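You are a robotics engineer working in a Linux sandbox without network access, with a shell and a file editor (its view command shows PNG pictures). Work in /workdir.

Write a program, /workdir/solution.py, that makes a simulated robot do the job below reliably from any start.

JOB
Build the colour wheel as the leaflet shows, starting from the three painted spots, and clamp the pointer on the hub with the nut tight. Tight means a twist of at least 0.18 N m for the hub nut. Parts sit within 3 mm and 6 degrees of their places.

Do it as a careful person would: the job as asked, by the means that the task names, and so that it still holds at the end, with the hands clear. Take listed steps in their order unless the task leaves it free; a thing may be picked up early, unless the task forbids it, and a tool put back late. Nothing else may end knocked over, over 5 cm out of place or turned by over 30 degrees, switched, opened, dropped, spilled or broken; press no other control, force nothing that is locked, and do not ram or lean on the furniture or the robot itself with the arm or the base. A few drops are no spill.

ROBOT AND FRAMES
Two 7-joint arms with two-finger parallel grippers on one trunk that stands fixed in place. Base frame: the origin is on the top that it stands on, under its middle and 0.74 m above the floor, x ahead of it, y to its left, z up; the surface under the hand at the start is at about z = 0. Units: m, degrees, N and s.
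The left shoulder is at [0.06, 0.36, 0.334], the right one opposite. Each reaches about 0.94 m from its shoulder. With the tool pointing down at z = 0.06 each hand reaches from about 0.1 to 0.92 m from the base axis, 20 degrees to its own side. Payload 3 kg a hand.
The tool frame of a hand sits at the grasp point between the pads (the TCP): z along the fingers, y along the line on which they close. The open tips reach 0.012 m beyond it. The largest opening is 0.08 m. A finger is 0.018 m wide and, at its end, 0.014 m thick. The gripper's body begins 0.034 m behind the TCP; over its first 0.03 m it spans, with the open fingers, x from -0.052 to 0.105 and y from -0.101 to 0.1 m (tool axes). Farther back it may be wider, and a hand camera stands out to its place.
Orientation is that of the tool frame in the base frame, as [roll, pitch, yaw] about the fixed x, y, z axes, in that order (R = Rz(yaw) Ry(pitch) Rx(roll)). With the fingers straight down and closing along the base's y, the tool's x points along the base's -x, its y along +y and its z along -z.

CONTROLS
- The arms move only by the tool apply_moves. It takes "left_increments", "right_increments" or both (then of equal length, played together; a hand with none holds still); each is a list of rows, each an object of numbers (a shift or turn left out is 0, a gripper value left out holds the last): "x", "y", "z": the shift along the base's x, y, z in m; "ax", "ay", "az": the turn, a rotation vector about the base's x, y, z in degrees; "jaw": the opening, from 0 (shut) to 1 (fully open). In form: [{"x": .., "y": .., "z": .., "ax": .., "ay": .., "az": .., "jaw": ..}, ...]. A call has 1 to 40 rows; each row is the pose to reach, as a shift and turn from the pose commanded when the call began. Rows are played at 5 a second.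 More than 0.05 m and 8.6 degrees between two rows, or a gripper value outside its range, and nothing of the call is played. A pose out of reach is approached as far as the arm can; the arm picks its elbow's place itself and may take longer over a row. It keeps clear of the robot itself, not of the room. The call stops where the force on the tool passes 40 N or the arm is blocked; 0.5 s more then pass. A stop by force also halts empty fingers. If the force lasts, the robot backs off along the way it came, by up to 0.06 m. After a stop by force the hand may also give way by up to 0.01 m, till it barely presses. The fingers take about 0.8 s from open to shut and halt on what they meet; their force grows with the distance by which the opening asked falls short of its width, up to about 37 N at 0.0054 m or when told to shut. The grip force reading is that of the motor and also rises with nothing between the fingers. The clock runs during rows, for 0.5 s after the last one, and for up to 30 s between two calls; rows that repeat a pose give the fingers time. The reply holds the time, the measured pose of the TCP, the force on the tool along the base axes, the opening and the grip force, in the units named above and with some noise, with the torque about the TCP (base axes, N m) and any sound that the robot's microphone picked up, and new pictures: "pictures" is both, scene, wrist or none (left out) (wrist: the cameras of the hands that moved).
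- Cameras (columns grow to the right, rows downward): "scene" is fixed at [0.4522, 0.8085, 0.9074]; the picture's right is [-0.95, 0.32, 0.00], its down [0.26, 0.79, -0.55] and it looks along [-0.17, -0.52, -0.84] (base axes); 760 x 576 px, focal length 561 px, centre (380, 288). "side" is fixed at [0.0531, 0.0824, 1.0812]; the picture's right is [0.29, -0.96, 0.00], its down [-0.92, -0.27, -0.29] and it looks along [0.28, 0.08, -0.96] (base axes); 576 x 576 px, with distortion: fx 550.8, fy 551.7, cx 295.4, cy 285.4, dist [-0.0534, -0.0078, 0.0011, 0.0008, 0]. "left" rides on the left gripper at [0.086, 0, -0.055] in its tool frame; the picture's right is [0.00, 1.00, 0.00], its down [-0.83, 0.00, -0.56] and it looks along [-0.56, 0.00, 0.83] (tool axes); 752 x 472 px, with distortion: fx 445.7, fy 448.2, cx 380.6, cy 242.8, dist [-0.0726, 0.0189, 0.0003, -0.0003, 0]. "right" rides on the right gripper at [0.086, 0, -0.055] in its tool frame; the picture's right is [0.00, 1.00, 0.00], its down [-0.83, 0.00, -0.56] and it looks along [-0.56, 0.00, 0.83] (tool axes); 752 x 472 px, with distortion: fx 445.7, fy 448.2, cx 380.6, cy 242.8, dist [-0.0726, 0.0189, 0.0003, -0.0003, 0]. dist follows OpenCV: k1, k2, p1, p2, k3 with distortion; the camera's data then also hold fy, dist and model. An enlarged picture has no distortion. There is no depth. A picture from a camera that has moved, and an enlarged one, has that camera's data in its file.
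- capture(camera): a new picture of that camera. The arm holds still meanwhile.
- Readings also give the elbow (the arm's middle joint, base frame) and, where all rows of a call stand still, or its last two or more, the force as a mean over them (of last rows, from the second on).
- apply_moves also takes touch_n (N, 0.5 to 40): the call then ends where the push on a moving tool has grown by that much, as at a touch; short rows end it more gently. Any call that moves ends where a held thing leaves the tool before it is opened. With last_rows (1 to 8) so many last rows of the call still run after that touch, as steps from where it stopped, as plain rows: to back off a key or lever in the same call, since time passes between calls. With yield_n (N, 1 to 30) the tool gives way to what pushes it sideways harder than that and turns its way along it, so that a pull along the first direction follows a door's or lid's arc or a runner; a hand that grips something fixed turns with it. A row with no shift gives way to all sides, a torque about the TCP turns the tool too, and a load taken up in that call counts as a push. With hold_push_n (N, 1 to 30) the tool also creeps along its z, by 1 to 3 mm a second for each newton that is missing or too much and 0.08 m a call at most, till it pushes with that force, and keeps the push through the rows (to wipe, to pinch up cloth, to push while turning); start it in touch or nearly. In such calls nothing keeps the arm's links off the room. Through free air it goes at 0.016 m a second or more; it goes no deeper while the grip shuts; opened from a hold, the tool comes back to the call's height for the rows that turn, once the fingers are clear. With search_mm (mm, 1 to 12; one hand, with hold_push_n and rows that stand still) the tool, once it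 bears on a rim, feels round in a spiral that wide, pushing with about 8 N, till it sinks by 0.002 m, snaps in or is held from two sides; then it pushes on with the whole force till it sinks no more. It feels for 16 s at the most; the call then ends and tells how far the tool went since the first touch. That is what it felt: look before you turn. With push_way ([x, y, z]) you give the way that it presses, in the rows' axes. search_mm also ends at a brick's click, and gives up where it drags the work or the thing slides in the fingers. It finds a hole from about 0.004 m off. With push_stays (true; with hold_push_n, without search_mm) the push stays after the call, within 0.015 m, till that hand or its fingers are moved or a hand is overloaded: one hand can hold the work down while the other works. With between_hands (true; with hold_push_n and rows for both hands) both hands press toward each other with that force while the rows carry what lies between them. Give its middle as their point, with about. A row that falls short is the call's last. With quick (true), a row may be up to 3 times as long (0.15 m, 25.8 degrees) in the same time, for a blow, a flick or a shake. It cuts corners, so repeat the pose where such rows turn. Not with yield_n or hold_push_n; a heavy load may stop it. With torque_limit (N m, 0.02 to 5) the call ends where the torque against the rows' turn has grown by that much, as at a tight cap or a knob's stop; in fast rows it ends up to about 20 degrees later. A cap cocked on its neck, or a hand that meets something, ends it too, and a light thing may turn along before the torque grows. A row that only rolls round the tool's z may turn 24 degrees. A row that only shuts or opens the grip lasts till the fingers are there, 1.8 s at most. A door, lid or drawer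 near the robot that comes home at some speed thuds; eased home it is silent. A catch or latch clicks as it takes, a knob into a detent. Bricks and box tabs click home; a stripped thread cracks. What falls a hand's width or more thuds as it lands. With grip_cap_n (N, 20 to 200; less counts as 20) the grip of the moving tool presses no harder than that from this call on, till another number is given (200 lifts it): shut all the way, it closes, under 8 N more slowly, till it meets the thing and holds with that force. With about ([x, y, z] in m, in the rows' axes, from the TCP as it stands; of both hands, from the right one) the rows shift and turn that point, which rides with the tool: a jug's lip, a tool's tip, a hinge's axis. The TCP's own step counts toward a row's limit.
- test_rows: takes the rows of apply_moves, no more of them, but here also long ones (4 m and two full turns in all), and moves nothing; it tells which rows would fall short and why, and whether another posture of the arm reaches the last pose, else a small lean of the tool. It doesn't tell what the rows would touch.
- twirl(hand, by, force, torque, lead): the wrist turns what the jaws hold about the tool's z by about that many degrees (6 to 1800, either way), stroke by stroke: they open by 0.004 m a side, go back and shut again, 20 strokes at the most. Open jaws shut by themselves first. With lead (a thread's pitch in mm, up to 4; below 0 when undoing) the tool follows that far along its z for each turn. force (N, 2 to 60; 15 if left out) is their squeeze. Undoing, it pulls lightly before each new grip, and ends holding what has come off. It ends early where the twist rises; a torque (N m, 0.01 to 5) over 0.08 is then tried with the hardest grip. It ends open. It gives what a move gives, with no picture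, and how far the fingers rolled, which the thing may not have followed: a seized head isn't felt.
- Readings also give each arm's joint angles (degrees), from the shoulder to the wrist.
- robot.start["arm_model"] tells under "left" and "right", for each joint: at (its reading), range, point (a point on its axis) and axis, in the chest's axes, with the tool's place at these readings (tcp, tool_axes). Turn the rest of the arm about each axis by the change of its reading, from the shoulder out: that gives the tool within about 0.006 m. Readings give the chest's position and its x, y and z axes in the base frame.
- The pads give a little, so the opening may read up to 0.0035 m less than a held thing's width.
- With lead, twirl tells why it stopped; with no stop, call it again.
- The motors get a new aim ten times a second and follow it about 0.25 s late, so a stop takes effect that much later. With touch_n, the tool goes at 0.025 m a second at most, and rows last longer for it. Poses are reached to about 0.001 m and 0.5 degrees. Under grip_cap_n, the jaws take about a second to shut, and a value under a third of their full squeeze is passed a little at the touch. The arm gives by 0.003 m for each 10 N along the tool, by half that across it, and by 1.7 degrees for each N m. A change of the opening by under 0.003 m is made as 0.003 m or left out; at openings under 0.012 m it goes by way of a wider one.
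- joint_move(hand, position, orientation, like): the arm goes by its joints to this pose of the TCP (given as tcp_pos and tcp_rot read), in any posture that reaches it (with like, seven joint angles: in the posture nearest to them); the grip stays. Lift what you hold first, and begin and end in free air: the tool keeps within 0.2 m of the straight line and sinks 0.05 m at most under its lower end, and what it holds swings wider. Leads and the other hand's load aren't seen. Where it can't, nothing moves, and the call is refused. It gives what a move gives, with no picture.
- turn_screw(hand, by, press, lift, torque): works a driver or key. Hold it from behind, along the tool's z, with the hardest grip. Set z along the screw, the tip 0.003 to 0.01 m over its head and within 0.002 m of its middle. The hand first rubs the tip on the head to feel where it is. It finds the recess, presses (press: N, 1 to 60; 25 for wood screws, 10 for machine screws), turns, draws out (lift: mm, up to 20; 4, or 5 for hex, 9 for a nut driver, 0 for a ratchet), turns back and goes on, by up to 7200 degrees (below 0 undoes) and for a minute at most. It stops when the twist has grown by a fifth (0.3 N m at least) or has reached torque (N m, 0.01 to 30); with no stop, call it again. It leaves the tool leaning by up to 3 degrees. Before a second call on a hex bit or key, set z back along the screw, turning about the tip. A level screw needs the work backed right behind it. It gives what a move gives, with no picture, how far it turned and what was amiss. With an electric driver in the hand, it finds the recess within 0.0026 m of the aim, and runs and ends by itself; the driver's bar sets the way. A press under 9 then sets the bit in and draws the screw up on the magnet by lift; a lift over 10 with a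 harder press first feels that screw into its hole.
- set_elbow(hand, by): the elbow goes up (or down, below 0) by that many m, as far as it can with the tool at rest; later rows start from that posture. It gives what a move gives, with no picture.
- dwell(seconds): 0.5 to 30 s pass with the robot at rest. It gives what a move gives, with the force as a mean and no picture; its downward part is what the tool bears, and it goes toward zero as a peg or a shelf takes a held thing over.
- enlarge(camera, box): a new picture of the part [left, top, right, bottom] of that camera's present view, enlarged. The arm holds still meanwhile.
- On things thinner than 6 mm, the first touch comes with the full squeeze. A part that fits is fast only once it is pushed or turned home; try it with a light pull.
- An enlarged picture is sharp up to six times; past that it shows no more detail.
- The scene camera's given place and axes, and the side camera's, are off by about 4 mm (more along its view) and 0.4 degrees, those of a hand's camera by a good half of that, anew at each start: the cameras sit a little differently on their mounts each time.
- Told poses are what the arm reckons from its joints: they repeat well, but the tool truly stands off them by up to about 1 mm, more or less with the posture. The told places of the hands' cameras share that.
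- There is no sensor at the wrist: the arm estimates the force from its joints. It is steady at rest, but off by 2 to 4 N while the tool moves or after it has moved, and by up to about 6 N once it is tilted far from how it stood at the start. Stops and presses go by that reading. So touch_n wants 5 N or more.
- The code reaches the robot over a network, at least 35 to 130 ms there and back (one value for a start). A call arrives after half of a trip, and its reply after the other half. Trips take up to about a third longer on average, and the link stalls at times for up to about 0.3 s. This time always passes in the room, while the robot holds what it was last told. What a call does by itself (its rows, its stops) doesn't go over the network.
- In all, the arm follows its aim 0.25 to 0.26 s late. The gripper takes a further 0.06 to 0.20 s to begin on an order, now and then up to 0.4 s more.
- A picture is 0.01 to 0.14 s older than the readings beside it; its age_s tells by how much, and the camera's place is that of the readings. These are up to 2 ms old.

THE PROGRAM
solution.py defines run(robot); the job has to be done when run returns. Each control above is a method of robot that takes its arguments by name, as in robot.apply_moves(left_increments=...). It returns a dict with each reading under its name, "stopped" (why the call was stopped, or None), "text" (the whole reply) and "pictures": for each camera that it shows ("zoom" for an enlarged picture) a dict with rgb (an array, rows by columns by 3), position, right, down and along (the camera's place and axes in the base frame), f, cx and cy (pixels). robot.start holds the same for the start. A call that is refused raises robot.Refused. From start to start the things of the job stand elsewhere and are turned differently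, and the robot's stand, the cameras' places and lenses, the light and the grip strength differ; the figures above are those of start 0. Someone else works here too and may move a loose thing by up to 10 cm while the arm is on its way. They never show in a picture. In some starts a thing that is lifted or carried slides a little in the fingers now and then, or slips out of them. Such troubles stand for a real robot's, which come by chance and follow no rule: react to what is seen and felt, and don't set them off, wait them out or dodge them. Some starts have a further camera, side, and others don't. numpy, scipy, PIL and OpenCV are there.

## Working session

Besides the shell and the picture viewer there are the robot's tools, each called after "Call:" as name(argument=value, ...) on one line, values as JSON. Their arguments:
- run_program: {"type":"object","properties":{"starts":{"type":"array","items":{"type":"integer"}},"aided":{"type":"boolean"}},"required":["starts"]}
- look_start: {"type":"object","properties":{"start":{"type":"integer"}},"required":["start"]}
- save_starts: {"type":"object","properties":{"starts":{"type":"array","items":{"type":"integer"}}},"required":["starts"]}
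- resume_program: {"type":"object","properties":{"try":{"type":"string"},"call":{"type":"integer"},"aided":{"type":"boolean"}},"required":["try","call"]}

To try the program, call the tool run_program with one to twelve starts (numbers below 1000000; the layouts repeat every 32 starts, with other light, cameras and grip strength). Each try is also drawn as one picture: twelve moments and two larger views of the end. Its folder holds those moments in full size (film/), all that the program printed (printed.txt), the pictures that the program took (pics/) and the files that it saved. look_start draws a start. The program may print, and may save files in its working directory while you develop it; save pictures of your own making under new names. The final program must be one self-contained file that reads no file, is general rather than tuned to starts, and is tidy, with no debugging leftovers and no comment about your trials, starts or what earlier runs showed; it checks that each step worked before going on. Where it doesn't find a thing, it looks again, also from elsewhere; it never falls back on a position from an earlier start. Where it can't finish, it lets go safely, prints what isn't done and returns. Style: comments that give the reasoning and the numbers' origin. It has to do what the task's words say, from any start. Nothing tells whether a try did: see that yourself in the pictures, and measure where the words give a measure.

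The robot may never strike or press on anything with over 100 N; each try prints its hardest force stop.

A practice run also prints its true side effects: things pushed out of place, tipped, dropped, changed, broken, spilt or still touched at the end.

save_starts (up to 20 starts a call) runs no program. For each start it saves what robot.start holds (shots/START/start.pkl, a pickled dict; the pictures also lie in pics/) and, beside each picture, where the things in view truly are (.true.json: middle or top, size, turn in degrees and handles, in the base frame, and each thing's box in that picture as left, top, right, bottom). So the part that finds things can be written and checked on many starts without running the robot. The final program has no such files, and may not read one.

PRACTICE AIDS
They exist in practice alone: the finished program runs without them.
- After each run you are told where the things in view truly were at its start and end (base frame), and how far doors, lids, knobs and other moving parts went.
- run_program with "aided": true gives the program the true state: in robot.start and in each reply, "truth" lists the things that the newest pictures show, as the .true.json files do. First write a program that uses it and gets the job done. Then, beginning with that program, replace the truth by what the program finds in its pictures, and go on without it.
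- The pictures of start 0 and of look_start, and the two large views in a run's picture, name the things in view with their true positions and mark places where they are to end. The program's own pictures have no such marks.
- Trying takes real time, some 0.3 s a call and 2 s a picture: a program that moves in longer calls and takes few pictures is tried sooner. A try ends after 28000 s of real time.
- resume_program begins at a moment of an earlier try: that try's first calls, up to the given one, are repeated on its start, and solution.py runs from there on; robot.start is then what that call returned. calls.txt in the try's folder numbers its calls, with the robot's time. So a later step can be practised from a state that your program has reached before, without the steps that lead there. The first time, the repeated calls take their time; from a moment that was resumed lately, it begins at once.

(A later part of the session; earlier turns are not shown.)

View /workdir/runs/052_start3081/film.png

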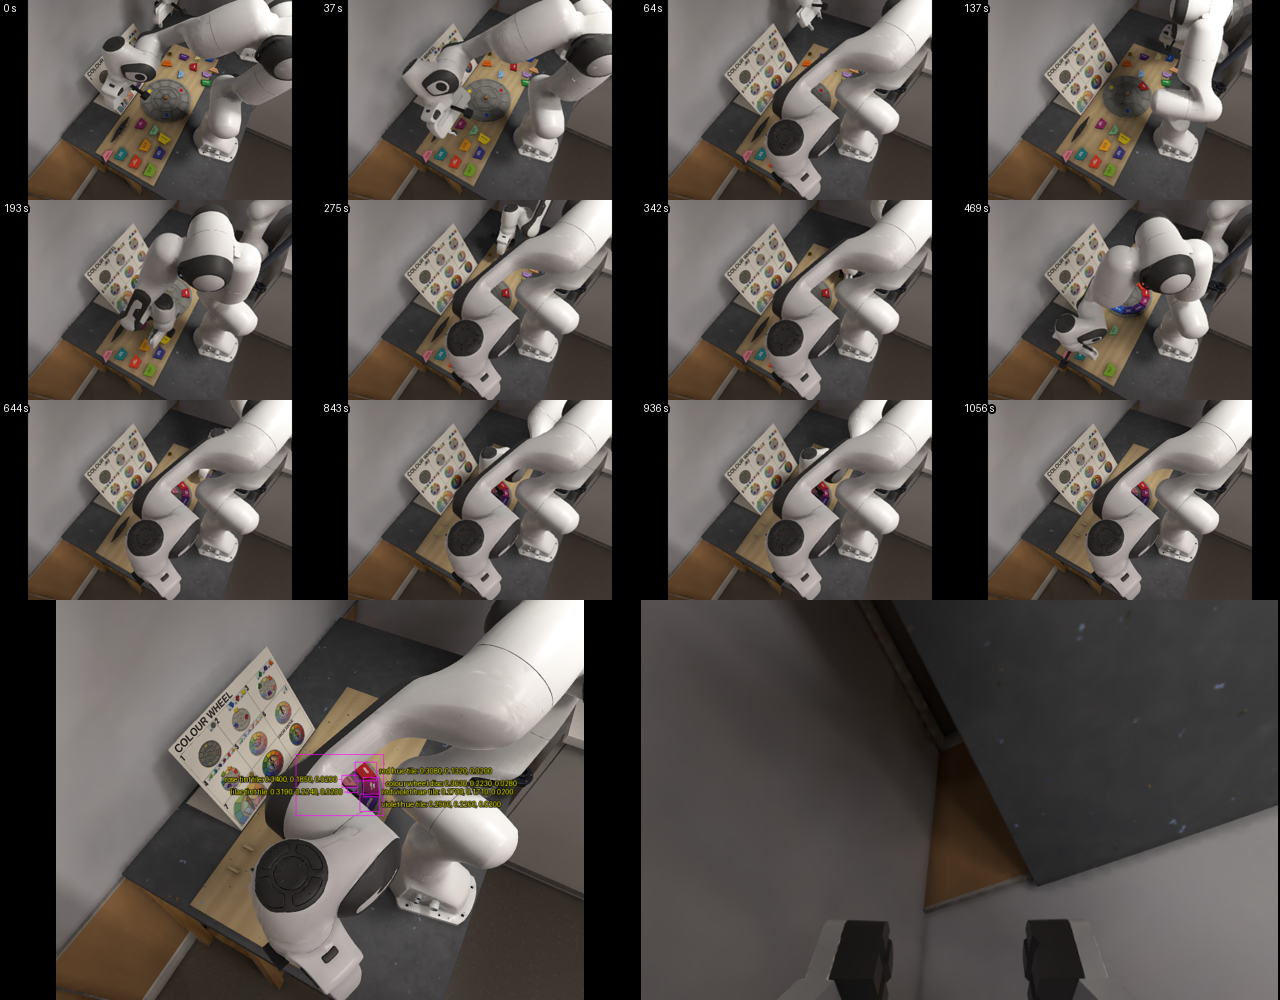

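```bash
cd /workdir && head -5 runs/052_start3081/calls.txt && awk '{printf "%s:%s:%s ", $1,$2,substr($4,1,5)} END{print ""}' runs/052_start3081/calls.txt | fold -w 3000 | head -8; ls runs/052_start3081/pics | grep png | tr '\n' ' '
```

```text
1 1.2 s apply_moves
2 2.1 s apply_moves
3 4.8 s joint_move
4 7.0 s joint_move
5 7.7 s apply_moves
1:1.2:apply 2:2.1:apply 3:4.8:joint 4:7.0:joint 5:7.7:apply 6:10.2:joint 7:10.9:apply 8:12.6:joint 9:13.3:apply 10:17.7:joint 11:18.4:apply 12:26.0:joint 13:26.7:apply 14:28.7:joint 15:29.5:apply 16:31.6:joint 17:32.4:apply 18:35.2:joint 19:35.9:apply 20:37.5:joint 21:38.2:apply 22:40.2:joint 23:43.3:joint 24:44.0:apply 25:50.5:joint 26:51.2:apply 27:54.2:joint 28:54.9:apply 29:57.2:joint 30:57.9:apply 31:60.5:joint 32:61.2:apply 33:63.7:joint 34:64.4:apply 35:65.9:joint 36:66.7:apply 37:99.8:joint 38:100.8:apply 39:101.5:apply 40:103.6:apply 41:105.2:apply 42:106.8:apply 43:108.0:apply 44:109.7:joint 45:110.4:apply 46:111.7:apply 47:112.4:apply 48:113.2:apply 49:114.4:apply 50:115.7:apply 51:116.7:apply 52:117.4:apply 53:121.1:joint 54:124.0:joint 55:124.9:apply 56:127.1:joint 57:127.8:apply 58:131.3:joint 59:132.0:apply 60:137.5:joint 61:138.6:apply 62:139.3:apply 63:141.3:apply 64:143.1:apply 65:144.5:apply 66:145.6:apply 67:149.9:joint 68:151.3:joint 69:152.3:joint 70:153.8:joint 71:154.6:apply 72:155.6:apply 73:156.3:apply 74:157.1:apply 75:158.2:apply 76:159.5:apply 77:160.3:apply 78:161.2:apply 79:161.9:apply 80:169.3:joint 81:172.5:joint 82:173.4:apply 83:174.2:apply 84:175.2:apply 85:176.7:apply 86:177.5:apply 87:178.9:apply 88:180.2:apply 89:181.6:apply 90:182.7:apply 91:183.4:apply 92:187.0:joint 93:191.4:joint 94:192.2:apply 95:192.9:apply 96:195.1:apply 97:196.6:apply 98:198.1:apply 99:199.2:apply 100:202.1:joint 101:204.9:joint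 102:206.6:joint 103:207.3:apply 104:208.6:apply 105:209.4:apply 106:210.2:apply 107:211.3:apply 108:212.3:apply 109:213.2:apply 110:213.9:apply 111:217.6:joint 112:218.3:apply 113:220.5:joint 114:221.4:apply 115:222.1:apply 116:224.5:apply 117:226.2:apply 118:227.7:apply 119:228.8:apply 120:232.0:joint 121:233.0:apply 122:234.9:joint 123:235.7:apply 124:238.7:joint 125:239.4:apply 126:244.6:joint 127:248.0:joint 128:250.7:joint 129:251.6:apply 130:252.4:apply 131:254.7:apply 132:256.2:apply 133:257.6:apply 134:258.8:apply 135:262.1:joint 136:262.8:apply 137:263.8:apply 138:264.5:apply 139:265.4:apply 140:266.5:apply 141:268.1:apply 142:269.0:apply 143:269.7:apply 144:275.3:joint 145:276.2:apply 146:277.0:apply 147:279.2:apply 148:280.7:apply 149:282.1:apply 150:283.3:apply 151:287.9:joint 152:288.7:apply 153:290.0:apply 154:290.7:apply 155:291.7:apply 156:294.0:joint 157:295.9:joint 158:296.6:apply 159:298.6:apply 160:301.2:apply 161:302.1:apply 162:303.4:apply 163:307.7:joint 164:308.4:apply 165:309.2:apply 166:311.4:apply 167:312.9:apply 168:314.5:apply 169:315.7:apply 170:318.4:joint 171:319.9:joint 172:320.6:apply 173:321.6:apply 174:322.3:apply 175:323.4:apply 176:324.6:apply 177:326.4:apply 178:327.4:apply 179:328.1:apply 180:330.3:joint 181:334.8:joint 182:335.7:apply 183:336.5:apply 184:338.6:apply 185:340.3:apply 186:341.9:apply 187:343.1:apply 188:346.6:joint 189:347.3:apply 190:348.4:apply 191:349.1:apply 192:349.9:apply 193:351.0:apply 194:352.4:apply 195:353.3:apply 196:354.1:apply 197:357.4:join
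t 198:358.2:apply 199:361.1:joint 200:363.3:joint 201:365.4:joint 202:366.5:apply 203:367.2:apply 204:369.4:apply 205:371.1:apply 206:372.6:apply 207:373.7:apply 208:376.8:joint 209:377.5:apply 210:378.8:apply 211:379.6:apply 212:380.4:apply 213:381.5:apply 214:382.5:apply 215:383.4:apply 216:384.1:apply 217:387.7:joint 218:388.7:apply 219:389.4:apply 220:391.5:apply 221:393.2:apply 222:394.7:apply 223:395.8:apply 224:398.5:joint 225:399.2:apply 226:400.5:apply 227:401.2:apply 228:402.1:apply 229:403.2:apply 230:404.3:apply 231:405.5:apply 232:406.2:apply 233:410.7:joint 234:411.6:apply 235:412.3:apply 236:414.6:apply 237:416.2:apply 238:417.9:apply 239:419.0:apply 240:421.7:joint 241:423.3:joint 242:425.0:joint 243:425.7:apply 244:426.7:apply 245:427.5:apply 246:428.3:apply 247:429.4:apply 248:430.6:apply 249:431.6:apply 250:432.3:apply 251:437.6:joint 252:441.6:joint 253:442.3:apply 254:443.0:apply 255:445.2:apply 256:446.8:apply 257:448.4:apply 258:449.6:apply 259:454.5:joint 260:455.3:apply 261:456.3:apply 262:457.0:apply 263:457.9:apply 264:459.0:apply 265:460.3:apply 266:461.3:apply 267:462.0:apply 268:466.8:joint 269:468.0:apply 270:468.8:apply 271:470.7:apply 272:472.4:apply 273:473.9:apply 274:475.0:apply 275:478.3:joint 276:479.0:apply 277:480.1:apply 278:480.8:apply 279:481.6:apply 280:482.9:apply 281:484.6:apply 282:485.6:apply 283:486.3:apply 284:491.2:joint 285:494.4:joint 286:495.4:apply 287:496.1:apply 288:497.1:apply 289:498.7:apply 290:499.4:apply 291:501.1:apply 292:502.6:apply 293:504.5:apply 294:505.6:apply 295:506.3:apply 296:509.6:joint 297:513.9:joint 298:515.1:apply 299:515.9:apply 300:518.0:apply 301:519.7:apply 302:521.1:apply 303:522.3:apply 304:525.4:joint 305:526.1:apply 306:527.1:apply 307:527.9:apply 308:528.7:apply 309:529.8:apply 310:531.5:apply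 311:532.4:apply 312:533.2:apply 313:535.9:joint 314:536.7:apply 315:539.3:joint 316:540.3:apply 317:541.0:apply 318:542.8:apply 319:544.5:apply 320:545.5:apply 321:546.6:apply 322:548.8:joint 323:549.5:apply 324:550.5:apply 325:551.3:apply 326:552.1:apply 327:553.3:apply 328:554.6:apply 329:555.6:apply 330:556.3:apply 331:561.4:joint 332:562.3:apply 333:563.1:apply 334:564.8:apply 335:566.3:apply 336:567.3:apply 337:568.4:apply 338:574.3:joint 339:575.1:apply 340:576.1:apply 341:576.9:apply 342:577.7:apply 343:578.9:apply 344:579.8:apply 345:580.7:apply 346:581.5:apply 347:583.8:joint 348:585.6:joint 349:586.5:apply 350:587.3:apply 351:589.2:apply 352:590.9:apply 353:592.0:apply 354:593.2:apply 355:594.3:apply 356:598.9:joint 357:599.6:apply 358:603.5:joint 359:605.0:apply 360:610.0:joint 361:610.8:apply 362:611.5:apply 363:613.5:apply 364:615.0:apply 365:616.0:apply 366:617.1:apply 367:623.4:joint 368:624.1:apply 369:625.6:apply 370:626.3:apply 371:627.2:apply 372:628.3:apply 373:629.9:apply 374:630.8:apply 375:631.6:apply 376:636.9:joint 377:640.2:joint 378:641.4:apply 379:642.1:apply 380:643.9:apply 381:645.7:apply 382:646.6:apply 383:647.7:apply 384:650.8:joint 385:65
1.5:apply 386:652.6:apply 387:653.3:apply 388:654.2:apply 389:655.4:apply 390:656.6:apply 391:657.5:apply 392:658.3:apply 393:660.1:joint 394:661.4:apply 395:662.1:apply 396:664.1:apply 397:665.9:apply 398:667.0:apply 399:668.1:apply 400:671.1:joint 401:671.9:apply 402:673.3:apply 403:674.0:apply 404:674.9:apply 405:676.0:apply 406:677.6:apply 407:678.5:apply 408:679.3:apply 409:683.8:joint 410:688.0:joint 411:689.0:apply 412:689.7:apply 413:691.7:apply 414:693.2:apply 415:694.1:apply 416:695.3:apply 417:697.3:joint 418:699.0:joint 419:701.6:joint 420:702.4:apply 421:703.7:apply 422:704.5:apply 423:705.3:apply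 424:706.5:apply 425:708.0:apply 426:709.0:apply 427:709.7:apply 428:715.8:joint 429:716.5:apply 430:718.7:joint 431:720.1:joint 432:720.9:apply 433:721.6:apply 434:723.3:apply 435:724.9:apply 436:725.8:apply 437:726.7:apply 438:728.0:joint 439:729.6:joint 440:730.4:apply 441:731.2:apply 442:732.0:apply 443:732.9:apply 444:735.4:apply 445:736.1:apply 446:736.9:apply 447:737.8:apply 448:740.3:apply 449:741.0:apply 450:741.8:apply 451:743.0:apply 452:745.7:apply 453:746.9:apply 454:747.9:apply 455:748.6:apply 456:751.0:joint 457:751.7:apply 458:754.7:joint 459:755.7:apply 460:756.4:apply 461:758.2:apply 462:759.8:apply 463:760.7:apply 464:761.9:apply 465:764.4:joint 466:765.1:apply 467:766.1:apply 468:766.8:apply 469:767.7:apply 470:769.5:apply 471:770.5:apply 472:771.6:apply 473:775.1:joint 474:778.6:joint 475:779.3:apply 476:780.1:apply 477:781.3:apply 478:782.0:apply 479:783.2:apply 480:786.9:apply 481:788.0:apply 482:792.2:apply 483:792.9:apply 484:794.1:apply 485:797.8:apply 486:798.9:apply 487:803.1:apply 488:803.8:apply 489:805.0:apply 490:808.7:apply 491:810.3:apply 492:814.5:apply 493:815.2:apply 494:816.6:apply 495:820.7:apply 496:822.3:apply 497:826.5:apply 498:827.2:apply 499:828.5:apply 500:832.3:apply 501:833.4:apply 502:837.5:apply 503:838.3:apply 504:839.6:apply 505:843.4:apply 506:845.0:apply 507:849.1:apply 508:849.9:apply 509:851.0:apply 510:854.8:apply 511:856.2:apply 512:860.3:apply 513:861.1:apply 514:862.4:apply 515:866.1:apply 516:867.3:apply 517:871.4:apply 518:872.2:apply 519:873.5:apply 520:877.2:apply 521:878.4:apply 522:882.5:apply 523:883.2:apply 524:884.4:apply 525:888.2:apply 526:889.3:apply 527:893.5:apply 528:894.2:apply 529:895.5:apply 530:899.3:apply 531:900.4:apply 532:904.6:apply 533:905.3:apply 534:906.6:apply 535:910.4:apply 536:912.0:apply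 537:916.2:apply 538:917.0:apply 539:918.2:apply 540:921.9:apply 541:923.6:apply 542:927.7:apply 543:928.4:apply 544:929.6:apply 545:934.1:apply 546:935.8:apply 547:939.9:apply 548:940.6:apply 549:941.8:apply 550:942.7:apply 551:943.7:apply 552:944.6:apply 553:945.5:apply 554:946.5:apply 555:947.4:apply 556:948.4:apply 557:949.3:apply 558:950.2:apply 559:951.2:apply 560:952.8:apply 561:956.0:apply 562:956.7:apply 563:958.0:apply 564:959.0:apply 565:959.9:apply 566:960.8:apply 567:961.8:apply 568:962.7:apply 569:963.6:apply 570:964.6:apply 571:965.5:apply 572:966.5:appl
y 573:967.4:apply 574:968.5:apply 575:971.7:apply 576:972.4:apply 577:973.6:apply 578:974.5:apply 579:975.4:apply 580:976.4:apply 581:977.3:apply 582:978.2:apply 583:979.2:apply 584:980.1:apply 585:981.1:apply 586:982.0:apply 587:982.9:apply 588:984.1:apply 589:987.4:apply 590:988.1:apply 591:989.6:apply 592:990.6:apply 593:991.5:apply 594:992.5:apply 595:993.4:apply 596:994.3:apply 597:995.3:apply 598:996.2:apply 599:997.1:apply 600:998.1:apply 601:999.0:apply 602:1000.2:apply 603:1003.3:apply 604:1004.0:apply 605:1005.2:apply 606:1006.1:apply 607:1007.0:apply 608:1008.0:apply 609:1008.9:apply 610:1009.9:apply 611:1010.8:apply 612:1011.7:apply 613:1012.7:apply 614:1013.6:apply 615:1014.6:apply 616:1015.7:apply 617:1018.8:apply 618:1019.6:apply 619:1020.9:apply 620:1021.9:apply 621:1022.8:apply 622:1023.8:apply 623:1024.8:apply 624:1025.7:apply 625:1026.6:apply 626:1027.6:apply 627:1028.5:apply 628:1029.5:apply 629:1030.4:apply 630:1032.0:apply 631:1035.2:apply 632:1035.9:apply 633:1037.0:apply 634:1038.0:apply 635:1038.9:apply 636:1040.1:apply 637:1041.2:apply 638:1041.9:apply 639:1043.1:apply 640:1044.0:apply 641:1045.7:apply 642:1046.6:apply 643:1047.3:apply 644:1050.1:joint 645:1050.8:apply 646:1053.5:joint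 647:1055.7:joint 
000_left.png 000_right.png 000_scene.png 000_side.png 006_left.png 008_left.png 011_left.png 014_left.png 017_left.png 019_left.png 022_left.png 024_left.png 027_left.png 031_right.png 034_right.png 036_right.png 039_right.png 041_right.png 044_right.png 046_right.png 050_right.png 057_right.png 060_right.png 065_right.png 071_left.png 074_left.png 078_left.png 091_left.png 093_left.png 099_left.png 105_right.png 114_right.png 118_left.png 130_left.png 132_left.png 137_left.png 140_left.png 143_left.png 152_left.png 154_left.png 160_right.png 167_right.png 169_right.png 174_right.png 178_right.png 184_right.png 187_right.png 191_right.png 199_right.png 206_right.png 208_right.png 214_right.png 218_right.png 225_right.png 227_right.png 232_right.png 234_right.png 240_left.png 246_left.png 248_left.png 254_left.png 257_left.png 263_left.png 266_left.png 271_left.png 274_left.png 287_left.png 289_left.png 294_left.png 298_left.png 305_left.png 307_left.png 312_left.png 315_left.png 322_left.png 324_left.png 329_left.png 334_right.png 342_right.png 346_left.png 353_left.png 355_left.png 360_left.png 362_left.png 365_left.png 372_left.png 374_left.png 379_left.png 382_left.png 388_left.png 390_left.png 396_left.png 400_left.png 407_left.png 409_left.png 413_left.png 419_left.png 421_left.png 426_left.png 430_right.png 437_right.png 439_right.png 444_right.png 447_right.png 453_right.png 455_right.png 461_right.png 465_left.png 479_left.png 481_left.png 486_left.png 489_left.png 493_left.png 500_left.png 502_left.png 506_left.png 510_left.png 515_left.png 517_left.png 521_left.png 527_left.png 529_left.png 537_right.png 710_right.png 712_right.png 
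```

```bash
cd /workdir && cat src/30_arm.py
```

```text
# ---------------------------------------------------------------------------- moving an arm

DOWN = frame(rot=np.diag([-1.0, 1.0, -1.0]))  # fingers down, camera towards the robot
# The hand camera's stated place in the tool frame, with its axes right, down and along the view.
CAMERA = frame((0.086, 0, -0.055), np.array([[0, 1, 0], [-0.828, 0, -0.561], [-0.561, 0, 0.828]]).T)
# Cost of a degree in each joint: the shoulder moves the whole arm, the wrist very little.
JOINT_WEIGHT = np.array([1.0, 1.0, 0.7, 1.0, 0.4, 0.6, 0.3])
SELF_GAP = 0.107  # the controller keeps the hand this far from the axis of an arm's column
TOUCH = 14        # N, twice the worst error of the force reading during a move
CARRY = 0.085     # height of the TCP on the way: a held tile clears the stud by 1 cm
EMPTY = 0.012     # no grip on a part is as narrow as this


class Arm:
    """One arm: its latest readings, the planning of its moves, and its camera."""

    def __init__(self, robot, side):
        start = robot.start
        self.robot, self.side = robot, side
        self.chain = chain = Chain(start["arm_model"][side], np.array(start["chest position"]),
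                                   start["chest axes"])
        self.column = Rod(chain.shoulder * (1, 1, 0), chain.shoulder, SELF_GAP)
        # The shoulder's housing sticks out along joint 2, in the way of a wrist that is folded in.
        self.housing = Rod(*(chain.shoulder + s * chain.axes[1] for s in (-0.08, 0.08)), 0.06)
        # Balls round elbow, forearm and wrist, as (link, centre at the start, radius).
        balls = [(3, chain.elbow + s * chain.axes[3], 0.065) for s in (-0.04, 0.04)]
        balls += [(3, chain.elbow + s * (chain.wrist - chain.elbow), 0.07) for s in (0.25, 0.5, 0.75)]
        balls += [(4, chain.wrist + s * chain.axes[5], 0.06) for s in (-0.06, 0, 0.06)]
        balls += [(6, chain.tcp - s * chain.tool[:, 2], 0.055) for s in (0.15, 0.21, 0.26)]
        self.ball_link, centres, self.ball_radius = map(np.array, zip(*balls))
        self.ball_centre = np.c_[centres, np.ones(len(balls))]
        self.mount = np.zeros(6)  # correction of the camera's told pose, in its own frame
        self.white = np.ones(3)   # colour of the grey disc in this camera
        self.load = None          # points on the thing held, in the tool frame
        self.read(start)
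        self.rest = self.q        # where it stands while the other arm works

    def read(self, reply):
        own = {key[len(self.side) + 1:]: value for key, value in reply.items()
               if key.startswith(self.side + "_")}
        rot = Rotation.from_euler("xyz", own["tcp_rot"], degrees=True).as_matrix()
        self.pose = frame(own["tcp_pos"], rot)
        self.q = np.array(own["joint angles"], float)
        self.opening = own["opening"]
        self.stopped = reply["stopped"]
        if self.load is not None and self.opening < EMPTY:
            self.load = None
            raise Setback("a part slipped out of the fingers")
        return reply

    def as_obstacles(self, q):
        """The arm in a posture, with the 3 cm that the controller keeps between the arms."""
        chain, moved = self.chain, self.chain.links(q)[0]
        axle = moved[0, :3, :3] @ chain.axes[1] * 0.045
        joints = [chain.shoulder, place(moved[2], chain.elbow), place(moved[4], chain.wrist),
                  place(moved[6], chain.tcp - 0.2 * chain.tool[:, 2]), place(moved[6], chain.tcp)]
        return [self.column, Rod(chain.shoulder - axle, chain.shoulder + axle, 0.122),
                *(Rod(a, b, r) for a, b, r in zip(joints, joints[1:], (0.1, 0.13, 0.12, 0.14)))]

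    # ---- planning

    def balls(self, q):
        return (self.chain.links(q)[:, self.ball_link] @ self.ball_centre[..., None])[..., :3, 0]

    def link_gaps(self, room, q):
        return gaps_to(room, self.balls(q), self.ball_radius)

    def clear(self, room, q):
        """Which postures keep off the room and the shoulder's housing, which turns with joint 1."""
        unturned = self.balls(np.c_[np.full(len(q), self.chain.at[0]), q[:, 1:]])
        return (self.link_gaps(room, q).min(0) > 0) & (self.housing.gap(unturned) > self.ball_radius).all(1)

    def postures(self, room, poses):
        """Postures at the first pose from which the arm can go on through the others.

        Returns a few (cost, posture), cheapest first. Straight moves let the elbow sink back
        into the arm's plane, so postures with joint 3 near zero cost least. A tightly folded
        arm follows its aim less well.
        """
        first = now = None
        for pose in poses:
            q = self.chain.inverse(pose)
            q = q[(self.chain.slack(q) > 2.5) & (np.abs(q[:, 2]) < 75)]
            q = q[self.clear(room, q)] if len(q) else q
            if not len(q):
                return []
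            if first is None:
                first, now, slack = q, q, self.chain.slack(q)
                continue
            # A straight move takes the nearest posture; one further off is another branch.
            change = np.abs(now[:, None] - q[None]).max(-1)
            fine = change.min(1) < 35
            first, now = first[fine], q[change.argmin(1)[fine]]
            slack = np.minimum(slack[fine], self.chain.slack(now))
        cost = (np.abs(first[:, 2]) + 0.25 * np.abs(first[:, 4]) + 3 * np.maximum(15 - slack, 0)
                + 1.5 * np.maximum(now[:, 3] - 150, 0)
                + 0.1 * np.linalg.norm((first - self.q) * JOINT_WEIGHT, axis=1))
        best = []
        for i in np.argsort(cost):
            if len(best) < 3 and all(np.abs(first[i] - q).max() > 60 for _, q in best):
                best.append((cost[i], first[i]))
        return best

    def passable(self, room, a, b):
        """Whether turning the joints evenly from a to b keeps clear, and a load low and level."""
        q = np.linspace(a, b, 3 + int(np.abs((b - a) * JOINT_WEIGHT).max() / 1.5))
        poses = self.chain.forward(q)
        if self.load is not None:
            for track, allowed in ((poses[:, 2, 3], 0.02), (poses[:, 2, 2], 0.1)):
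                if np.abs(track - np.linspace(track[0], track[-1], len(q))).max() > allowed:
                    return False
        hand = place_at_each(poses, hand_points(self.opening, self.load))
        gaps = np.minimum(gaps_to(room, hand), self.link_gaps(room, q))
        # The ends may be tight, but in between the way must not close in on anything and leave it again.
        before, after = np.maximum.accumulate(gaps, 1), np.maximum.accumulate(gaps[:, ::-1], 1)[:, ::-1]
        needed = np.minimum(np.minimum(before, after) - 0.002, 0.012)
        return gaps[:, -1].min() > -0.01 and np.all(gaps >= needed)

    def halfway(self, room, a, b):
        """Clear postures near the middle of a and b, with the tool's height between theirs."""
        middle = self.chain.forward((a + b) / 2)[0]
        middle[2, 3] = self.chain.forward([a, b])[:, 2, 3].mean()
        shifts = np.concatenate([[0 * Z]] + [np.r_[ring(r, 8), [r * Z]] for r in (0.03, 0.07, 0.12, 0.2)])
        poses = np.array([frame(shift) @ middle for shift in shifts])
        poses = poses[hand_clearance(room, poses, hand_points(self.opening, self.load)) > 0.02]
        found = []
        for pose in poses[:8]:
            q = self.chain.inverse(pose, 4.0)
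            q = q[self.chain.slack(q) > 3]
            off = np.linalg.norm((q - (a + b) / 2) * JOINT_WEIGHT, axis=1)
            for i in np.argsort(off)[:8:2]:
                if self.link_gaps(room, q[i]).min() > 0.012:
                    found.append((off[i], q[i]))
                    break
        return [q for _, q in sorted(found, key=lambda item: item[0])[:2]]

    def route(self, room, a, b, depth=4):
        """Postures that lead from a to b, found by bending the way at its middle; or None."""
        if self.passable(room, a, b):
            return [b]
        for via in self.halfway(room, a, b) if depth else []:
            first = self.route(room, a, via, depth - 1)
            second = first and self.route(room, via, b, depth - 1)
            if second:
                return first + second
        return None

    # ---- moving

    def travel(self, room, plans):
        """Go to the first pose of the best plan; a plan is (cost, poses to be reached in turn).

        Returns the index of the plan taken, or None where none can be reached.
        """
        options = [(cost + extra, i, q) for i, (extra, poses) in enumerate(plans)
                   for cost, q in self.postures(room, poses)]
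        for _, i, goal in sorted(options, key=lambda option: option[0])[:8]:
            way = self.route(room, self.q, goal)
            while way:
                skip = next((k for k in range(len(way) - 1, 0, -1)
                             if self.passable(room, self.q, way[k])), 0)
                way = way[skip + 1:] if self.swing(way[skip]) else None
            if way is not None:
                return i
        return None

    def swing(self, goal):
        """Turn the joints evenly to a posture. With a load, a long move may only be taken in parts."""
        for _ in range(5):
            share = next((share for share in (1, 0.7, 0.5, 0.3, 0.15)
                          if self.joint_move(self.q + share * (goal - self.q))), None)
            if share in (1, None):
                break
        self.note("swing", None, share=share)
        return share == 1

    def joint_move(self, q):
        pose = self.chain.forward(q)[0]
        euler = Rotation.from_matrix(pose[:3, :3]).as_euler("xyz", degrees=True)
        try:
            self.read(self.robot.joint_move(hand=self.side, position=pose[:3, 3].tolist(),
                                            orientation=euler.tolist(), like=q.tolist()))
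        except self.robot.Refused:
            self.note("refusal", None, q=q)
            return False
        if self.stopped:
            raise Setback(self.stopped)
        return True

    def rows(self, goal, stride=0.03):
        """Rows for a straight move from the measured pose, which takes up the arm's sag.

        A call takes up to 40 rows of at most 0.05 m and 8.6 degrees each.
        """
        step = unscrew(frame(goal[:3, 3] - self.pose[:3, 3], goal[:3, :3] @ self.pose[:3, :3].T))
        count = min(int(max(np.linalg.norm(step[:3]) / stride, np.linalg.norm(step[3:]) / 7)) + 1, 40)
        return [dict(zip(("x", "y", "z", "ax", "ay", "az"), (step * k / count).tolist()))
                for k in range(1, count + 1)]

    def play(self, rows, **options):
        try:
            return self.read(self.robot.apply_moves(**{self.side + "_increments": rows}, **options))
        except self.robot.Refused as refusal:
            raise Setback(str(refusal)) from refusal

    def slide(self, goal):
        """A straight move through free air."""
        self.play(self.rows(goal))
        if self.stopped or distance(self.pose, goal) > 0.004:
            raise Setback(self.stopped or "the arm fell short of its aim")

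    def lower(self, goal, beyond=0.0):
        """Go down to a pose or a little beyond, stopping at a touch; gives the height left over."""
        self.play(self.rows(raised(goal, -beyond), 0.003), touch_n=TOUCH)
        return self.pose[2, 3] - goal[2, 3]

    def rise(self):
        """Straight up to carrying height."""
        self.play(self.rows(raised(self.pose, max(CARRY - self.pose[2, 3], 0.04))))

    def set_jaw(self, opening):
        self.play([{"jaw": float(np.clip(opening / FULL_JAW, 0, 1))}])

    def release(self, opening):
        self.load = None
        for _ in range(3):  # a stop by force halts the fingers too
            self.set_jaw(opening)
            if not self.stopped:
                break

    def look(self):
        """A picture after a still row, so that it is not older than the end of the last move."""
        return View(self, self.play([{"z": 0.0}], pictures="wrist")["pictures"][self.side])
```

```bash
cd /workdir && cat dev/off.py | head -60; cat runs/052_start3081/pics/419_left.json; sed -n 1,400p src/80_job.py
```

```text
"""offline helpers: load the sources and logged views/states"""
import glob, pickle, types, sys, time, os
import numpy as np
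from PIL import Image
np.set_printoptions(precision=2,suppress=True,linewidth=200)
for _p in sorted(glob.glob('/workdir/src/[0-9][0-9]_*.py')): exec(compile(open(_p).read(),_p,'exec'))
_t=open('/workdir/dev/tail.py').read(); exec(_t[_t.index('def fmt('):_t.index('def note(')].replace('copy.deepcopy','__import__("copy").deepcopy'))
def _note(self,what,view=None,**k):
    if VERBOSE: print('   ',what,' '.join(f'{a}={fmt(b)}' for a,b in k.items()))
VERBOSE=False
Scene.note=Arm.note=_note
class FakeRobot:
    class Refused(Exception): pass
    def __init__(s,start): s.start=start
def start_of(run):
    p=f'/workdir/runs/{run}/start.pkl'
    return pickle.load(open(p if os.path.exists(p) else f"/workdir/shots/{run.split('start')[1]}/start.pkl",'rb'))
def job_at(run,state):
    job=Job(FakeRobot(start_of(run)))
    if not isinstance(state,dict): state=pickle.load(open(f'/workdir/runs/{run}/states.pkl','rb'))[state]
    restore(job,state)
    for a,s in zip(job.arms,state['arms']): a.q,a.pose,a.opening=s['q'],s['pose'],s['opening']
    return job
def log_of(run): return pickle.load(open(f'/workdir/runs/{run}/log.pkl','rb'))
def view_of(run,e):
    job=job_at(run,e['state']); arm=job.arms[e['side']=='right']; arm.pose,arm.opening=e['pose'],e['opening']
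    v=View(arm,dict(e['pic'],rgb=cv2.imdecode(e['pic']['png'],1))); v.entry=e; v.tag=e['tag']
    return job,v
def save(p,im): Image.fromarray(np.clip(im,0,255).astype(np.uint8)).save(p)
def montage(p,ims,cols,sc=1):
    ims=[cv2.resize(np.clip(i,0,255).astype(np.uint8),None,fx=sc,fy=sc,interpolation=cv2.INTER_AREA if sc<1 else cv2.INTER_CUBIC) for i in ims]
    h=max(i.shape[0] for i in ims); w=max(i.shape[1] for i in ims); M=np.zeros((-(-len(ims)//cols)*h,cols*w,3),np.uint8)
    for k,i in enumerate(ims): M[k//cols*h:k//cols*h+i.shape[0],k%cols*w:k%cols*w+i.shape[1]]=i if i.ndim==3 else i[...,None]
    save(p,M)
def draw(v,sets,box=None,sc=2):
    """sets: list of (pixels, colour)"""
    x0,y0,x1,y1=box or (0,0,*v.size); im=cv2.resize(v.rgb[y0:y1,x0:x1].astype(np.uint8),None,fx=sc,fy=sc,interpolation=cv2.INTER_CUBIC)
    for px,c in sets:
        for p in px: cv2.circle(im,tuple(np.round(((p-(x0,y0)+.5)*sc-.5)*16).astype(int).tolist()),20,c,-1,cv2.LINE_AA,4)
    return im
{"position": [0.4126, 0.14, 0.1391], "right": [-0.5141, -0.8577, -0.0046], "down": [-0.7098, 0.4224, 0.5637], "along": [-0.4816, 0.293, -0.826], "f": 445.7, "cx": 380.6, "cy": 242.8, "fy": 448.2, "dist": [-0.0726, 0.0189, 0.0003, -0.0003, 0], "model": "radial", "age_s": 0.021}# ---------------------------------------------------------------------------- the job

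JAW_PLAY = 0.007  # the jaws open this much wider than a part to come down over it
RELEASE = 0.003   # and this much to let go, the smallest step that they make
PITCH = 0.0014    # of the stud's thread
STROKE = 120      # well under half a turn, so that the shortest way back is the way it came
PRESS = 0.004     # the arm gives this much under some 12 N, which keep the wheel from turning along
TWIST = 0.5       # N m: the reading scatters by up to 0.3, so this much proves the 0.18 asked
APART = frame(-0.2 * Z)  # from so far off, one hand moves up to the other in a straight line
PATIENCE = 16     # actions in a row that may pass without a part getting to its place


def approach(tool):
    """The poses of a straight descent from carrying height."""
    return [raised(tool, max(CARRY - tool[2, 3], 0.04)), tool]


def descent_cost(arm, room, tool, opening, margin=0.0003):
    """The cost of a descent to a tool pose, or None where hand or arm has no room for it."""
    poses = approach(tool)
    line = [raised(tool, h) for h in np.linspace(0, distance(*poses), 6)]
    if hand_clearance(room, line, hand_points(opening)).min() < margin:
        return None
    return min((cost for cost, _ in arm.postures(room, poses)), default=None)


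class Job(Scene):
    def __init__(self, robot):
        super().__init__(robot)
        self.home = None       # the disc's heading at the start
        self.handled = None    # name of the part that was gone for last
        self.grip = None       # how the busy arm holds it
        self.upturned = False  # whether it is upside down, as it may be after a fall
        self.used = Counter()  # how often a grip was tried, so that others get their turn
        self.barred = set()    # picks that the arm could not get to, as things lie now
        self.missed = Counter()  # how often the whole table was searched for a part in vain
        self.tight = False     # whether the nut has been found tight
        self.most = 0          # the most parts that were in place so far
        self.idle = 0          # actions since then
        self.trouble = "no way forward is found"

    # ---- planning

    def handiest(self, point):
        """Both arms, that one first which has a point nearer to two thirds of its reach."""
        return sorted(self.arms, key=lambda arm: abs(np.linalg.norm(point - arm.chain.shoulder) - 0.6))

    def gape(self, grip, pose):
        """The opening for coming down over a part. On the disc the stud leaves a finger little room."""
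        return grip.width + (0.004 if self.on_disc(pose) else JAW_PLAY)

    def picks(self, name, pose, firm=True, without=()):
        """Ways to take a part that lies at a pose, as (cost, arm, grip), the handy grips first."""
        rooms = {arm: self.room(arm, (name, *without)) for arm in self.arms}
        ways = [(grip.cost + 100 * self.used[name, arm, grip] + 15 * (arm is not self.busy), arm, grip)
                for grip in GRIPS[SHAPES[name]] if grip.firm or not firm
                for arm in self.arms if (name, arm, grip) not in self.barred]
        for cost, arm, grip in sorted(ways, key=lambda way: way[0]):
            extra = descent_cost(arm, rooms[arm], pose @ grip.tool, self.gape(grip, pose))
            if extra is not None:
                yield cost + extra, arm, grip

    def seats(self, name, arm, grip, disc, room):
        """Ways to put a held part in its place, as (cost, its pose in the disc's frame)."""
        goals = [self.places[name] @ spin(yaw) for yaw in range(0, 360, SHAPES[name].period)]
        costs = [descent_cost(arm, room, disc @ goal @ grip.tool, grip.width) for goal in goals]
        return [(cost, goal) for cost, goal in zip(costs, goals) if cost is not None]

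    def seatable(self, name, disc):
        """Whether some arm gets at a part's place with some grip."""
        rooms = {arm: self.room(arm, (name,), disc) for arm in self.arms}
        return any(self.seats(name, arm, grip, disc, rooms[arm])
                   for grip in GRIPS[SHAPES[name]] if grip.firm for arm in self.arms)

    def plan(self, name, pose):
        """The best of the first few picks that also get the part into its place, or None."""
        rooms, plans = {arm: self.room(arm, (name,)) for arm in self.arms}, []
        for cost, arm, grip in self.picks(name, pose):
            seats = self.seats(name, arm, grip, self.disc, rooms[arm])
            plans += [(cost + min(seat[0] for seat in seats), arm, grip)] if seats else []
            if len(plans) == 4:
                break
        return min(plans, key=lambda plan: plan[0], default=None)

    def free_spots(self, name):
        """Poses for putting a part down on the table with room round it, the handiest first."""
        taken = [place(pose, SHAPES[other].edge) for other, pose in self.loose.items()]
        taken += [place(self.disc, ring(DISC_RADIUS, 48)), self.disc[None, :3, 3]]
        spots = lattice(self.disc[0, 3] + np.arange(-0.12, 0.1, 0.02), np.arange(-0.4, 0.61, 0.02),
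                        [self.resting(SHAPES[name])])
        gaps = np.linalg.norm(spots[:, None, :2] - np.concatenate(taken)[:, :2], axis=2).min(1)
        outside = np.linalg.norm(spots - self.disc[:3, 3], axis=1) > DISC_RADIUS
        spots = spots[outside & (gaps > np.linalg.norm(SHAPES[name].top, axis=1).max() + 0.02)]
        # Both arms work best about half a metre from their columns.
        awkward = sum(np.abs(np.linalg.norm((spots - arm.chain.shoulder)[:, :2], axis=1) - 0.5) ** 2
                      for arm in self.arms)
        return [frame(spot) @ spin(yaw)
                for spot in spots[np.argsort(awkward)][::2] for yaw in range(0, 360, 45)]

    def drags(self, name):
        """Shifts that bring a part to where a grip fits, each with the parts in its way.

        Free and short ways come first, and among those the ones that lead to the best grip.
        """
        shape = SHAPES[name]
        pose = levelled(self.loose[name], self.resting(shape))
        room, corners, found = self.room(self.arms[0], self.loose), place(pose, shape.corners), []
        for shift in np.concatenate([ring(length, 16) for length in (0.035, 0.055, 0.075, 0.095)]):
            gaps = gaps_to(room, place(pose, shape.edge) + np.linspace(0, shift, 6)[:, None]).min(0)
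            if gaps[-1] < 0.004 or gaps.min() < min(gaps[0] - 0.001, 0.004):
                continue
            way = next(self.picks(name, frame(shift) @ pose, False, self.loose), None)
            if way and way[2].cost < 100:
                lane = Solid(np.r_[corners + shift / 5, corners + shift], 0.003)
                others = [other for other, at in self.loose.items()
                          if other != name and lane.gap(place(at, SHAPES[other].edge)).min() < 0]
                found.append((1000 * len(others) + 2500 * np.linalg.norm(shift) + way[2].cost, shift, others))
        return [drag[1:] for drag in sorted(found, key=lambda drag: drag[0])]

    def presses(self, name, shift):
        """Ways to draw a part along under one tip of the open hand, as (arm, tool poses).

        A tip gets 2 cm nearer to an obstacle than the TCP does. It bears near the part's middle:
        further ahead, the pull would tip the part over its leading edge.
        """
        tips = []
        # A roll of 5 degrees lifts the other tip 8 mm, clear of the neighbours.
        for lean, side, roll in itertools.product((0, 10, -10, 20, -20), (1, -1), (2, 5)):
            tilted = DOWN @ spin(lean, Y) @ spin(roll * side, X)
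            bearing = (-PAD * np.sign(lean), side * (FULL_JAW / 2 + 0.01), TIP)
            tips.append(tilted @ frame(-np.array(bearing)))
        for ahead, arm in itertools.product((0, 0.004, 0.008), self.arms):
            room, spot = self.room(arm, (name,)), self.loose[name][:3, 3] + ahead * unit(shift)
            tools = np.array([frame(spot) @ spin(yaw) @ tip for yaw in range(0, 360, 6) for tip in tips])
            gaps = np.min([hand_clearance(room, frame(k * shift - 0.003 * Z) @ tools, hand_points(FULL_JAW))
                           for k in (0, 0.5, 1)], 0)
            for i in np.argsort(-gaps)[:min(np.sum(gaps > 0.001), 30)]:
                poses = [raised(tools[i], 0.04), tools[i], frame(shift) @ tools[i]]
                if arm.postures(room, poses):
                    yield arm, poses
                    break

    # ---- handling

    def glance(self, name, arm):
        """Look at a part from close by; tells whether it lies about where it was thought to."""
        shape, expected = SHAPES[name], self.loose[name]
        view = arm.look()
        self.notice([view], [expected[2, 3] - self.resting(shape)])
        fits = [self.fit_close(view, model, self.loose[name])
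                for model in ([NUT, UPTURNED_NUT] if shape is NUT else [shape])]
        fit = max(fits, key=lambda fit: fit.quality)
        self.upturned = view.blank(shape, fit.pose) if shape in RINGS else fit is not fits[0]
        self.note("fits", None, q=np.array([f.quality for f in fits]), upturned=self.upturned)
        if fit.quality < SURE:
            raise Setback(f"the {name} is not where it was")
        pose = fit.pose
        pose = pose @ spin(shape.period * round(wrap(heading(expected) - heading(pose)) / shape.period))
        if slant(pose) < 3:  # within the error of the fit
            pose = levelled(pose)
        self.loose[name] = pose
        self.note("pick", view, name=name, q=fit.quality, pose=pose)
        return distance(pose, expected) < 0.012 and abs(wrap(heading(pose) - heading(expected))) < 15

    def disturbed(self, arm):
        """Whether a look shows that someone has moved a part, maybe to where the hand is going."""
        known = dict(self.loose)
        self.notice([arm.look()])
        if arm.load is not None:
            self.loose.pop(self.handled, None)
        return any(distance(known[name], self.loose[name]) > 0.01 for name in known)

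    def hunt(self, name, last=None):
        """Look for a part from above: round where it was last, then over the whole table."""
        spots = [self.disc[:3, 3] + (x, y, 0) for y in (0.3, 0, -0.3, 0.5, -0.5) for x in (-0.1, 0.08)]
        if last is not None:
            last = np.r_[last[:2], self.disc[2, 3]]
            spots = [last] + sorted(spots, key=lambda spot: np.linalg.norm(spot - last))
        self.loose.pop(name, None)
        self.barred.clear()
        views = []
        for spot in spots:
            first, second = self.handiest(spot)
            if view := self.look_at(first, spot, 0.3) or self.look_at(second, spot, 0.3):
                views.append(view)
                if name in self.notice([view]) or name in self.notice([view], LEVELS, [name]):
                    return
        self.missed[name] += 1
        if self.missed[name] > 3:
            raise Stuck(f"the {name} is not to be found")
        # Its outline shows nowhere, so it may have come down on edge. A patch seen from afar counts less.
        patches = [(miss + 10 * np.linalg.norm((pose - view.pose)[:2, 3]), pose)
                   for view in views for miss, pose in self.patches(view, name)]
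        any(self.topple(pose) for _, pose in sorted(patches, key=lambda patch: patch[0]))
        self.handled = name
        raise Setback(f"the {name} is not to be found")

    def topple(self, patch):
        """Sweep the shut fingers across a patch, just over flat parts. False if no hand gets there."""
        floor = self.disc[2, 3] + (FLOOR if self.on_disc(patch) else MAT)
        middle = levelled(patch, floor + NUT.thickness + 0.003 + TIP)
        sweeps = [[middle @ frame(side * y * Y) @ spin(yaw) @ DOWN for y in np.linspace(-0.035, 0.02, 8)]
                  for side in (1, -1) for yaw in range(0, 360, 30)]
        for arm in sorted(self.arms, key=lambda arm: arm is not self.busy):
            room = self.room(arm)
            # It should fall away from the leaflet and the robot, where it is easier to take.
            plans = [(1000 * abs(line[-1][0, 3] - self.disc[0, 3]), approach(line[0]) + line[-1:])
                     for line in sweeps if hand_clearance(room, line, hand_points(0)).min() > 0.002]
            if (taken := self.go(arm, plans) if plans else None) is not None:
                _, start, end = plans[taken][1]
                self.note("topple", None, patch=patch, start=start, end=end)
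                arm.set_jaw(0)
                arm.lower(start)
                arm.play(arm.rows(end, 0.004), touch_n=TOUCH)
                arm.rise()
                return True
        return False

    def drag(self, name, shift):
        """Draw a part out of a tight corner under a finger tip. False if no hand gets there."""
        self.handled = name
        for arm, poses in self.presses(name, shift):
            if self.go(arm, [(0, poses)]) is not None:
                break
        else:
            return False
        start = poses[1]
        self.note("drag", None, name=name, arm=arm.side, shift=shift * 1e3, tool=start)
        arm.set_jaw(FULL_JAW)
        if self.disturbed(arm):
            return True
        arm.slide(raised(start, 0.012))
        left = arm.lower(start, 0.008)
        self.note("pressed", None, left=left * 1e3, force=arm.force)
        if not arm.stopped or abs(left) > 0.005:
            raise Setback(f"the finger did not come down on the {name}")
        # Pressing by a set depth, the tip cannot dig in if it slides off.
        arm.play([{"z": -PRESS / 2}])
        arm.play(arm.rows(frame(shift) @ arm.pose, 0.004), touch_n=1.5 * TOUCH)
        self.note("dragged", None, off=(arm.pose - poses[2])[:3, 3] * 1e3, force=arm.force, q=arm.q)
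        self.loose[name] = frame((arm.pose - start)[:3, 3] * (1, 1, 0)) @ self.loose[name]
        arm.rise()
        self.hunt(name, self.loose[name][:3, 3])
        return True

    def pick(self, name, arm, grip):
        """Look at a part from close by and take it, unless the look calls for a new plan."""
        self.handled = name
        self.used[name, arm, grip] += 1
        self.note("plan", None, name=name, arm=arm.side, cost=grip.cost, firm=grip.firm)
        if self.go(arm, [(0, approach(self.loose[name] @ grip.tool))]) is None:
            self.barred.add((name, arm, grip))
            self.note("barred", None, name=name)
            return
        gape = self.gape(grip, self.loose[name])
        arm.set_jaw(gape)
        unmoved, tool = self.glance(name, arm), self.loose[name] @ grip.tool
        if not unmoved or descent_cost(arm, self.room(arm, (name,)), tool, gape) is None:
            self.used[name, arm, grip] -= 1
            return
        arm.slide(raised(tool, 0.015))
        arm.lower(tool)
        self.note("down", None, off=unscrew(inv(tool) @ arm.pose) * [1e3, 1e3, 1e3, 1, 1, 1], q=arm.q)
        if distance(arm.pose, tool) > 0.0025:
            raise Setback(f"the fingers did not get down over the {name}")
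        arm.set_jaw(0)
        self.note("shut", None, d=(arm.opening - grip.width) * 1e3, force=arm.force)
        # The pads give by up to 3.5 mm, and a part taken by its corners may turn to a narrower side.
        if not -0.007 < arm.opening - grip.width < 0.003:
            arm.set_jaw(gape)
            raise Setback(f"the fingers did not close on the {name}")
        arm.load, self.grip = place(inv(grip.carried), SHAPES[name].body), replace(grip, tool=grip.carried)
        del self.loose[name]
        self.barred.clear()
        arm.rise()

    def measure_grip(self, arm, view):
        """Correct the grip by how the held part sits in a view. False if it sits badly."""
        shape, guess = SHAPES[self.handled], inv(self.grip.tool)
        # The pads fix the part across the fingers; along them it may have slid or tipped.
        across = np.abs(guess[1, :3]) > 0.7
        unhidden = view.unhidden()

        def fit_from(slide, free):
            spread = np.r_[np.where(across, 0.0005, 0.0004 * free), np.where(across, 0.6 * free, 0.3)]
            return fit_part(view, shape, view.tool @ slide @ guess, spread, 0.003, unhidden)

        slides = [frame((x, 0, z)) @ spin(tip, Y) for tip in (0, 8, -8)
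                  for x in (0, 0.004, -0.004, 0.008, -0.008) for z in (0, 0.003)]
        fit = best_fit(fit_from(*start) for start in [(frame(), 1)] + [(slide, 5) for slide in slides])
        self.note("held", view, name=self.handled, q=fit.quality, pose=fit.pose, d=unscrew(inv(view.tool @ guess) @ fit.pose) * [1e3, 1e3, 1e3, 1, 1, 1])
        # Less than SURE will do, since the wheel behind the part may have its colour. The pointer
        # is seen end on: where it seems tipped, it may as well be rolled.
        if fit.quality < 0.7 or shape is POINTER and slant(inv(view.tool @ guess) @ fit.pose) > 4:
            return False
        self.grip = replace(self.grip, tool=inv(fit.pose) @ view.tool)
        arm.load = place(inv(self.grip.tool), shape.body)
        return True

    def let_go(self, arm, play):
        arm.release(self.grip.width + play)
        arm.rise()

    def aim(self, arm, goal, height):
        """Hold the part so high over its place, by what the camera shows of both.

        Returns the tool pose that seats it, or None where it has slid too far in the fingers.
        """
        view = arm.look()
        if not self.measure_grip(arm, view):
            return None
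        self.follow_disc(view)
        tool = self.disc @ goal @ self.grip.tool
        if descent_cost(arm, self.room(arm), tool, self.grip.width, -0.001) is None:
            return None
        arm.slide(raised(tool, height))
        self.note("align", None, off=unscrew(inv(raised(tool, height)) @ arm.pose) * [1e3, 1e3, 1e3, 1, 1, 1])
        return tool

    def insert(self, arm, goal):
        """Lower the held part into its place. Returns False where this grip will not do for it."""
        shape = SHAPES[self.handled]
        # How far above its place the part meets the ribs or the stud's tip.
        entry = -FLOOR if shape in RINGS else STUD[1] - goal[2, 3] + shape.thickness
        # The nut only slides on as far as the thread, about half of the way.
        enough = entry - 0.003 if shape is NUT else 0.002
        for tries in range(3):
            if tries:
                arm.play([{"z": 0.012}])
            elif self.aim(arm, goal, entry + 0.01) is None:
                return False
            if (tool := self.aim(arm, goal, entry + 0.003)) is None:
                return False
            left = arm.lower(tool, 0.001)
            self.note("in", None, left=left * 1e3, off=unscrew(inv(tool) @ arm.pose) * [1e3, 1e3, 1e3, 1, 1, 1], force=arm.force, q=arm.q)
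            if left < enough:
                return True
        # Feeling for the way in comes last, because it may drag the disc along.
        arm.play([{"z": 0.0}] * 3, hold_push_n=8, search_mm=3, push_way=[0, 0, -1])
        self.note("searched", None, off=unscrew(inv(tool) @ arm.pose) * [1e3, 1e3, 1e3, 1, 1, 1], force=arm.force)
        if arm.pose[2, 3] - tool[2, 3] > enough:
            raise Setback(f"the {self.handled} did not go in")
        return True

    def seat(self, arm, seats):
        """Bring the held part to its place, put it in, and check it from close by."""
        name = self.handled
        taken = self.go(arm, [(cost, approach(self.disc @ goal @ self.grip.tool)) for cost, goal in seats])
        if taken is None or not self.insert(arm, seats[taken][1]):
            self.grip = replace(self.grip, firm=False)
            return arm.rise()
        self.let_go(arm, RELEASE)
        self.confirm(arm, name, seats[taken][1])

    def confirm(self, arm, name, goal):
        """Count a part as seated if a close look bears that out. The nut gets its look in tighten."""
        self.seated[name] = goal
        if name != "nut" and not self.sits(arm, name):
            self.reject([name])

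    @staticmethod
    def stroke(arm, tool, steps):
        """Grip the nut, press on it and turn it clockwise, step by step. True if it stands fast.

        Then the fingers slide round it, and its corners force them apart. That takes the squeeze
        times the flat's 7 mm plus the pads' friction times the nut's 27 mm: with a weak grip of
        22 N and a friction as low as 0.2, still 0.27 N m.
        """
        width, fast = GRIPS[NUT][0].width, False
        arm.play(arm.rows(tool))
        arm.slide(tool)  # once more, for what the arm gave under the last stroke's load
        arm.play([{"jaw": 0.0}, {"z": -PRESS}])
        if abs(arm.opening - width) > 0.004:
            arm.set_jaw(width + JAW_PLAY)
            raise Setback("the fingers did not close on the nut")
        narrowest = arm.opening
        for step in steps:
            arm.play([{"az": -angle, "z": -angle / 360 * PITCH}
                      for angle in np.linspace(0, step, step // 8 + 2)[1:].tolist()], torque_limit=TWIST)
            narrowest = min(narrowest, arm.opening)
            # The nut is 1 mm wider over its corners than over its flats.
            fast = arm.opening > narrowest + 0.0009 or "torque" in (arm.stopped or "")
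            if fast or arm.stopped:
                break
        arm.note("stroke", None, jaw=(narrowest * 1e3, arm.opening * 1e3), fast=fast, by=wrap(heading(arm.pose) - heading(tool)), off=(arm.pose - tool)[:3, 3] * 1e3, force=arm.force, q=arm.q)
        stopped = arm.stopped
        arm.play([{"z": PRESS - 0.001}, {"z": PRESS - 0.001, "jaw": (width + JAW_PLAY) / FULL_JAW}])
        if stopped and not fast:
            raise Setback(stopped)
        return fast

    def tighten(self):
        """Run the nut down its thread in long strokes, and go on in small steps till it stands fast."""
        grip, self.handled = GRIPS[NUT][0], "nut"
        tools = [self.disc @ self.places["nut"] @ spin(yaw) @ grip.tool for yaw in range(0, 360, 30)]
        # The wrist needs room for a stroke, and for lining up with the nut's flats.
        rolls = range(-15, STROKE + 16, 30)
        plans = [(0, approach(tool) + [tool @ spin(roll) for roll in rolls]) for tool in tools]
        arm = next((arm for arm in self.handiest(self.disc[:3, 3]) if self.go(arm, plans) is not None), None)
        if arm is None:
```

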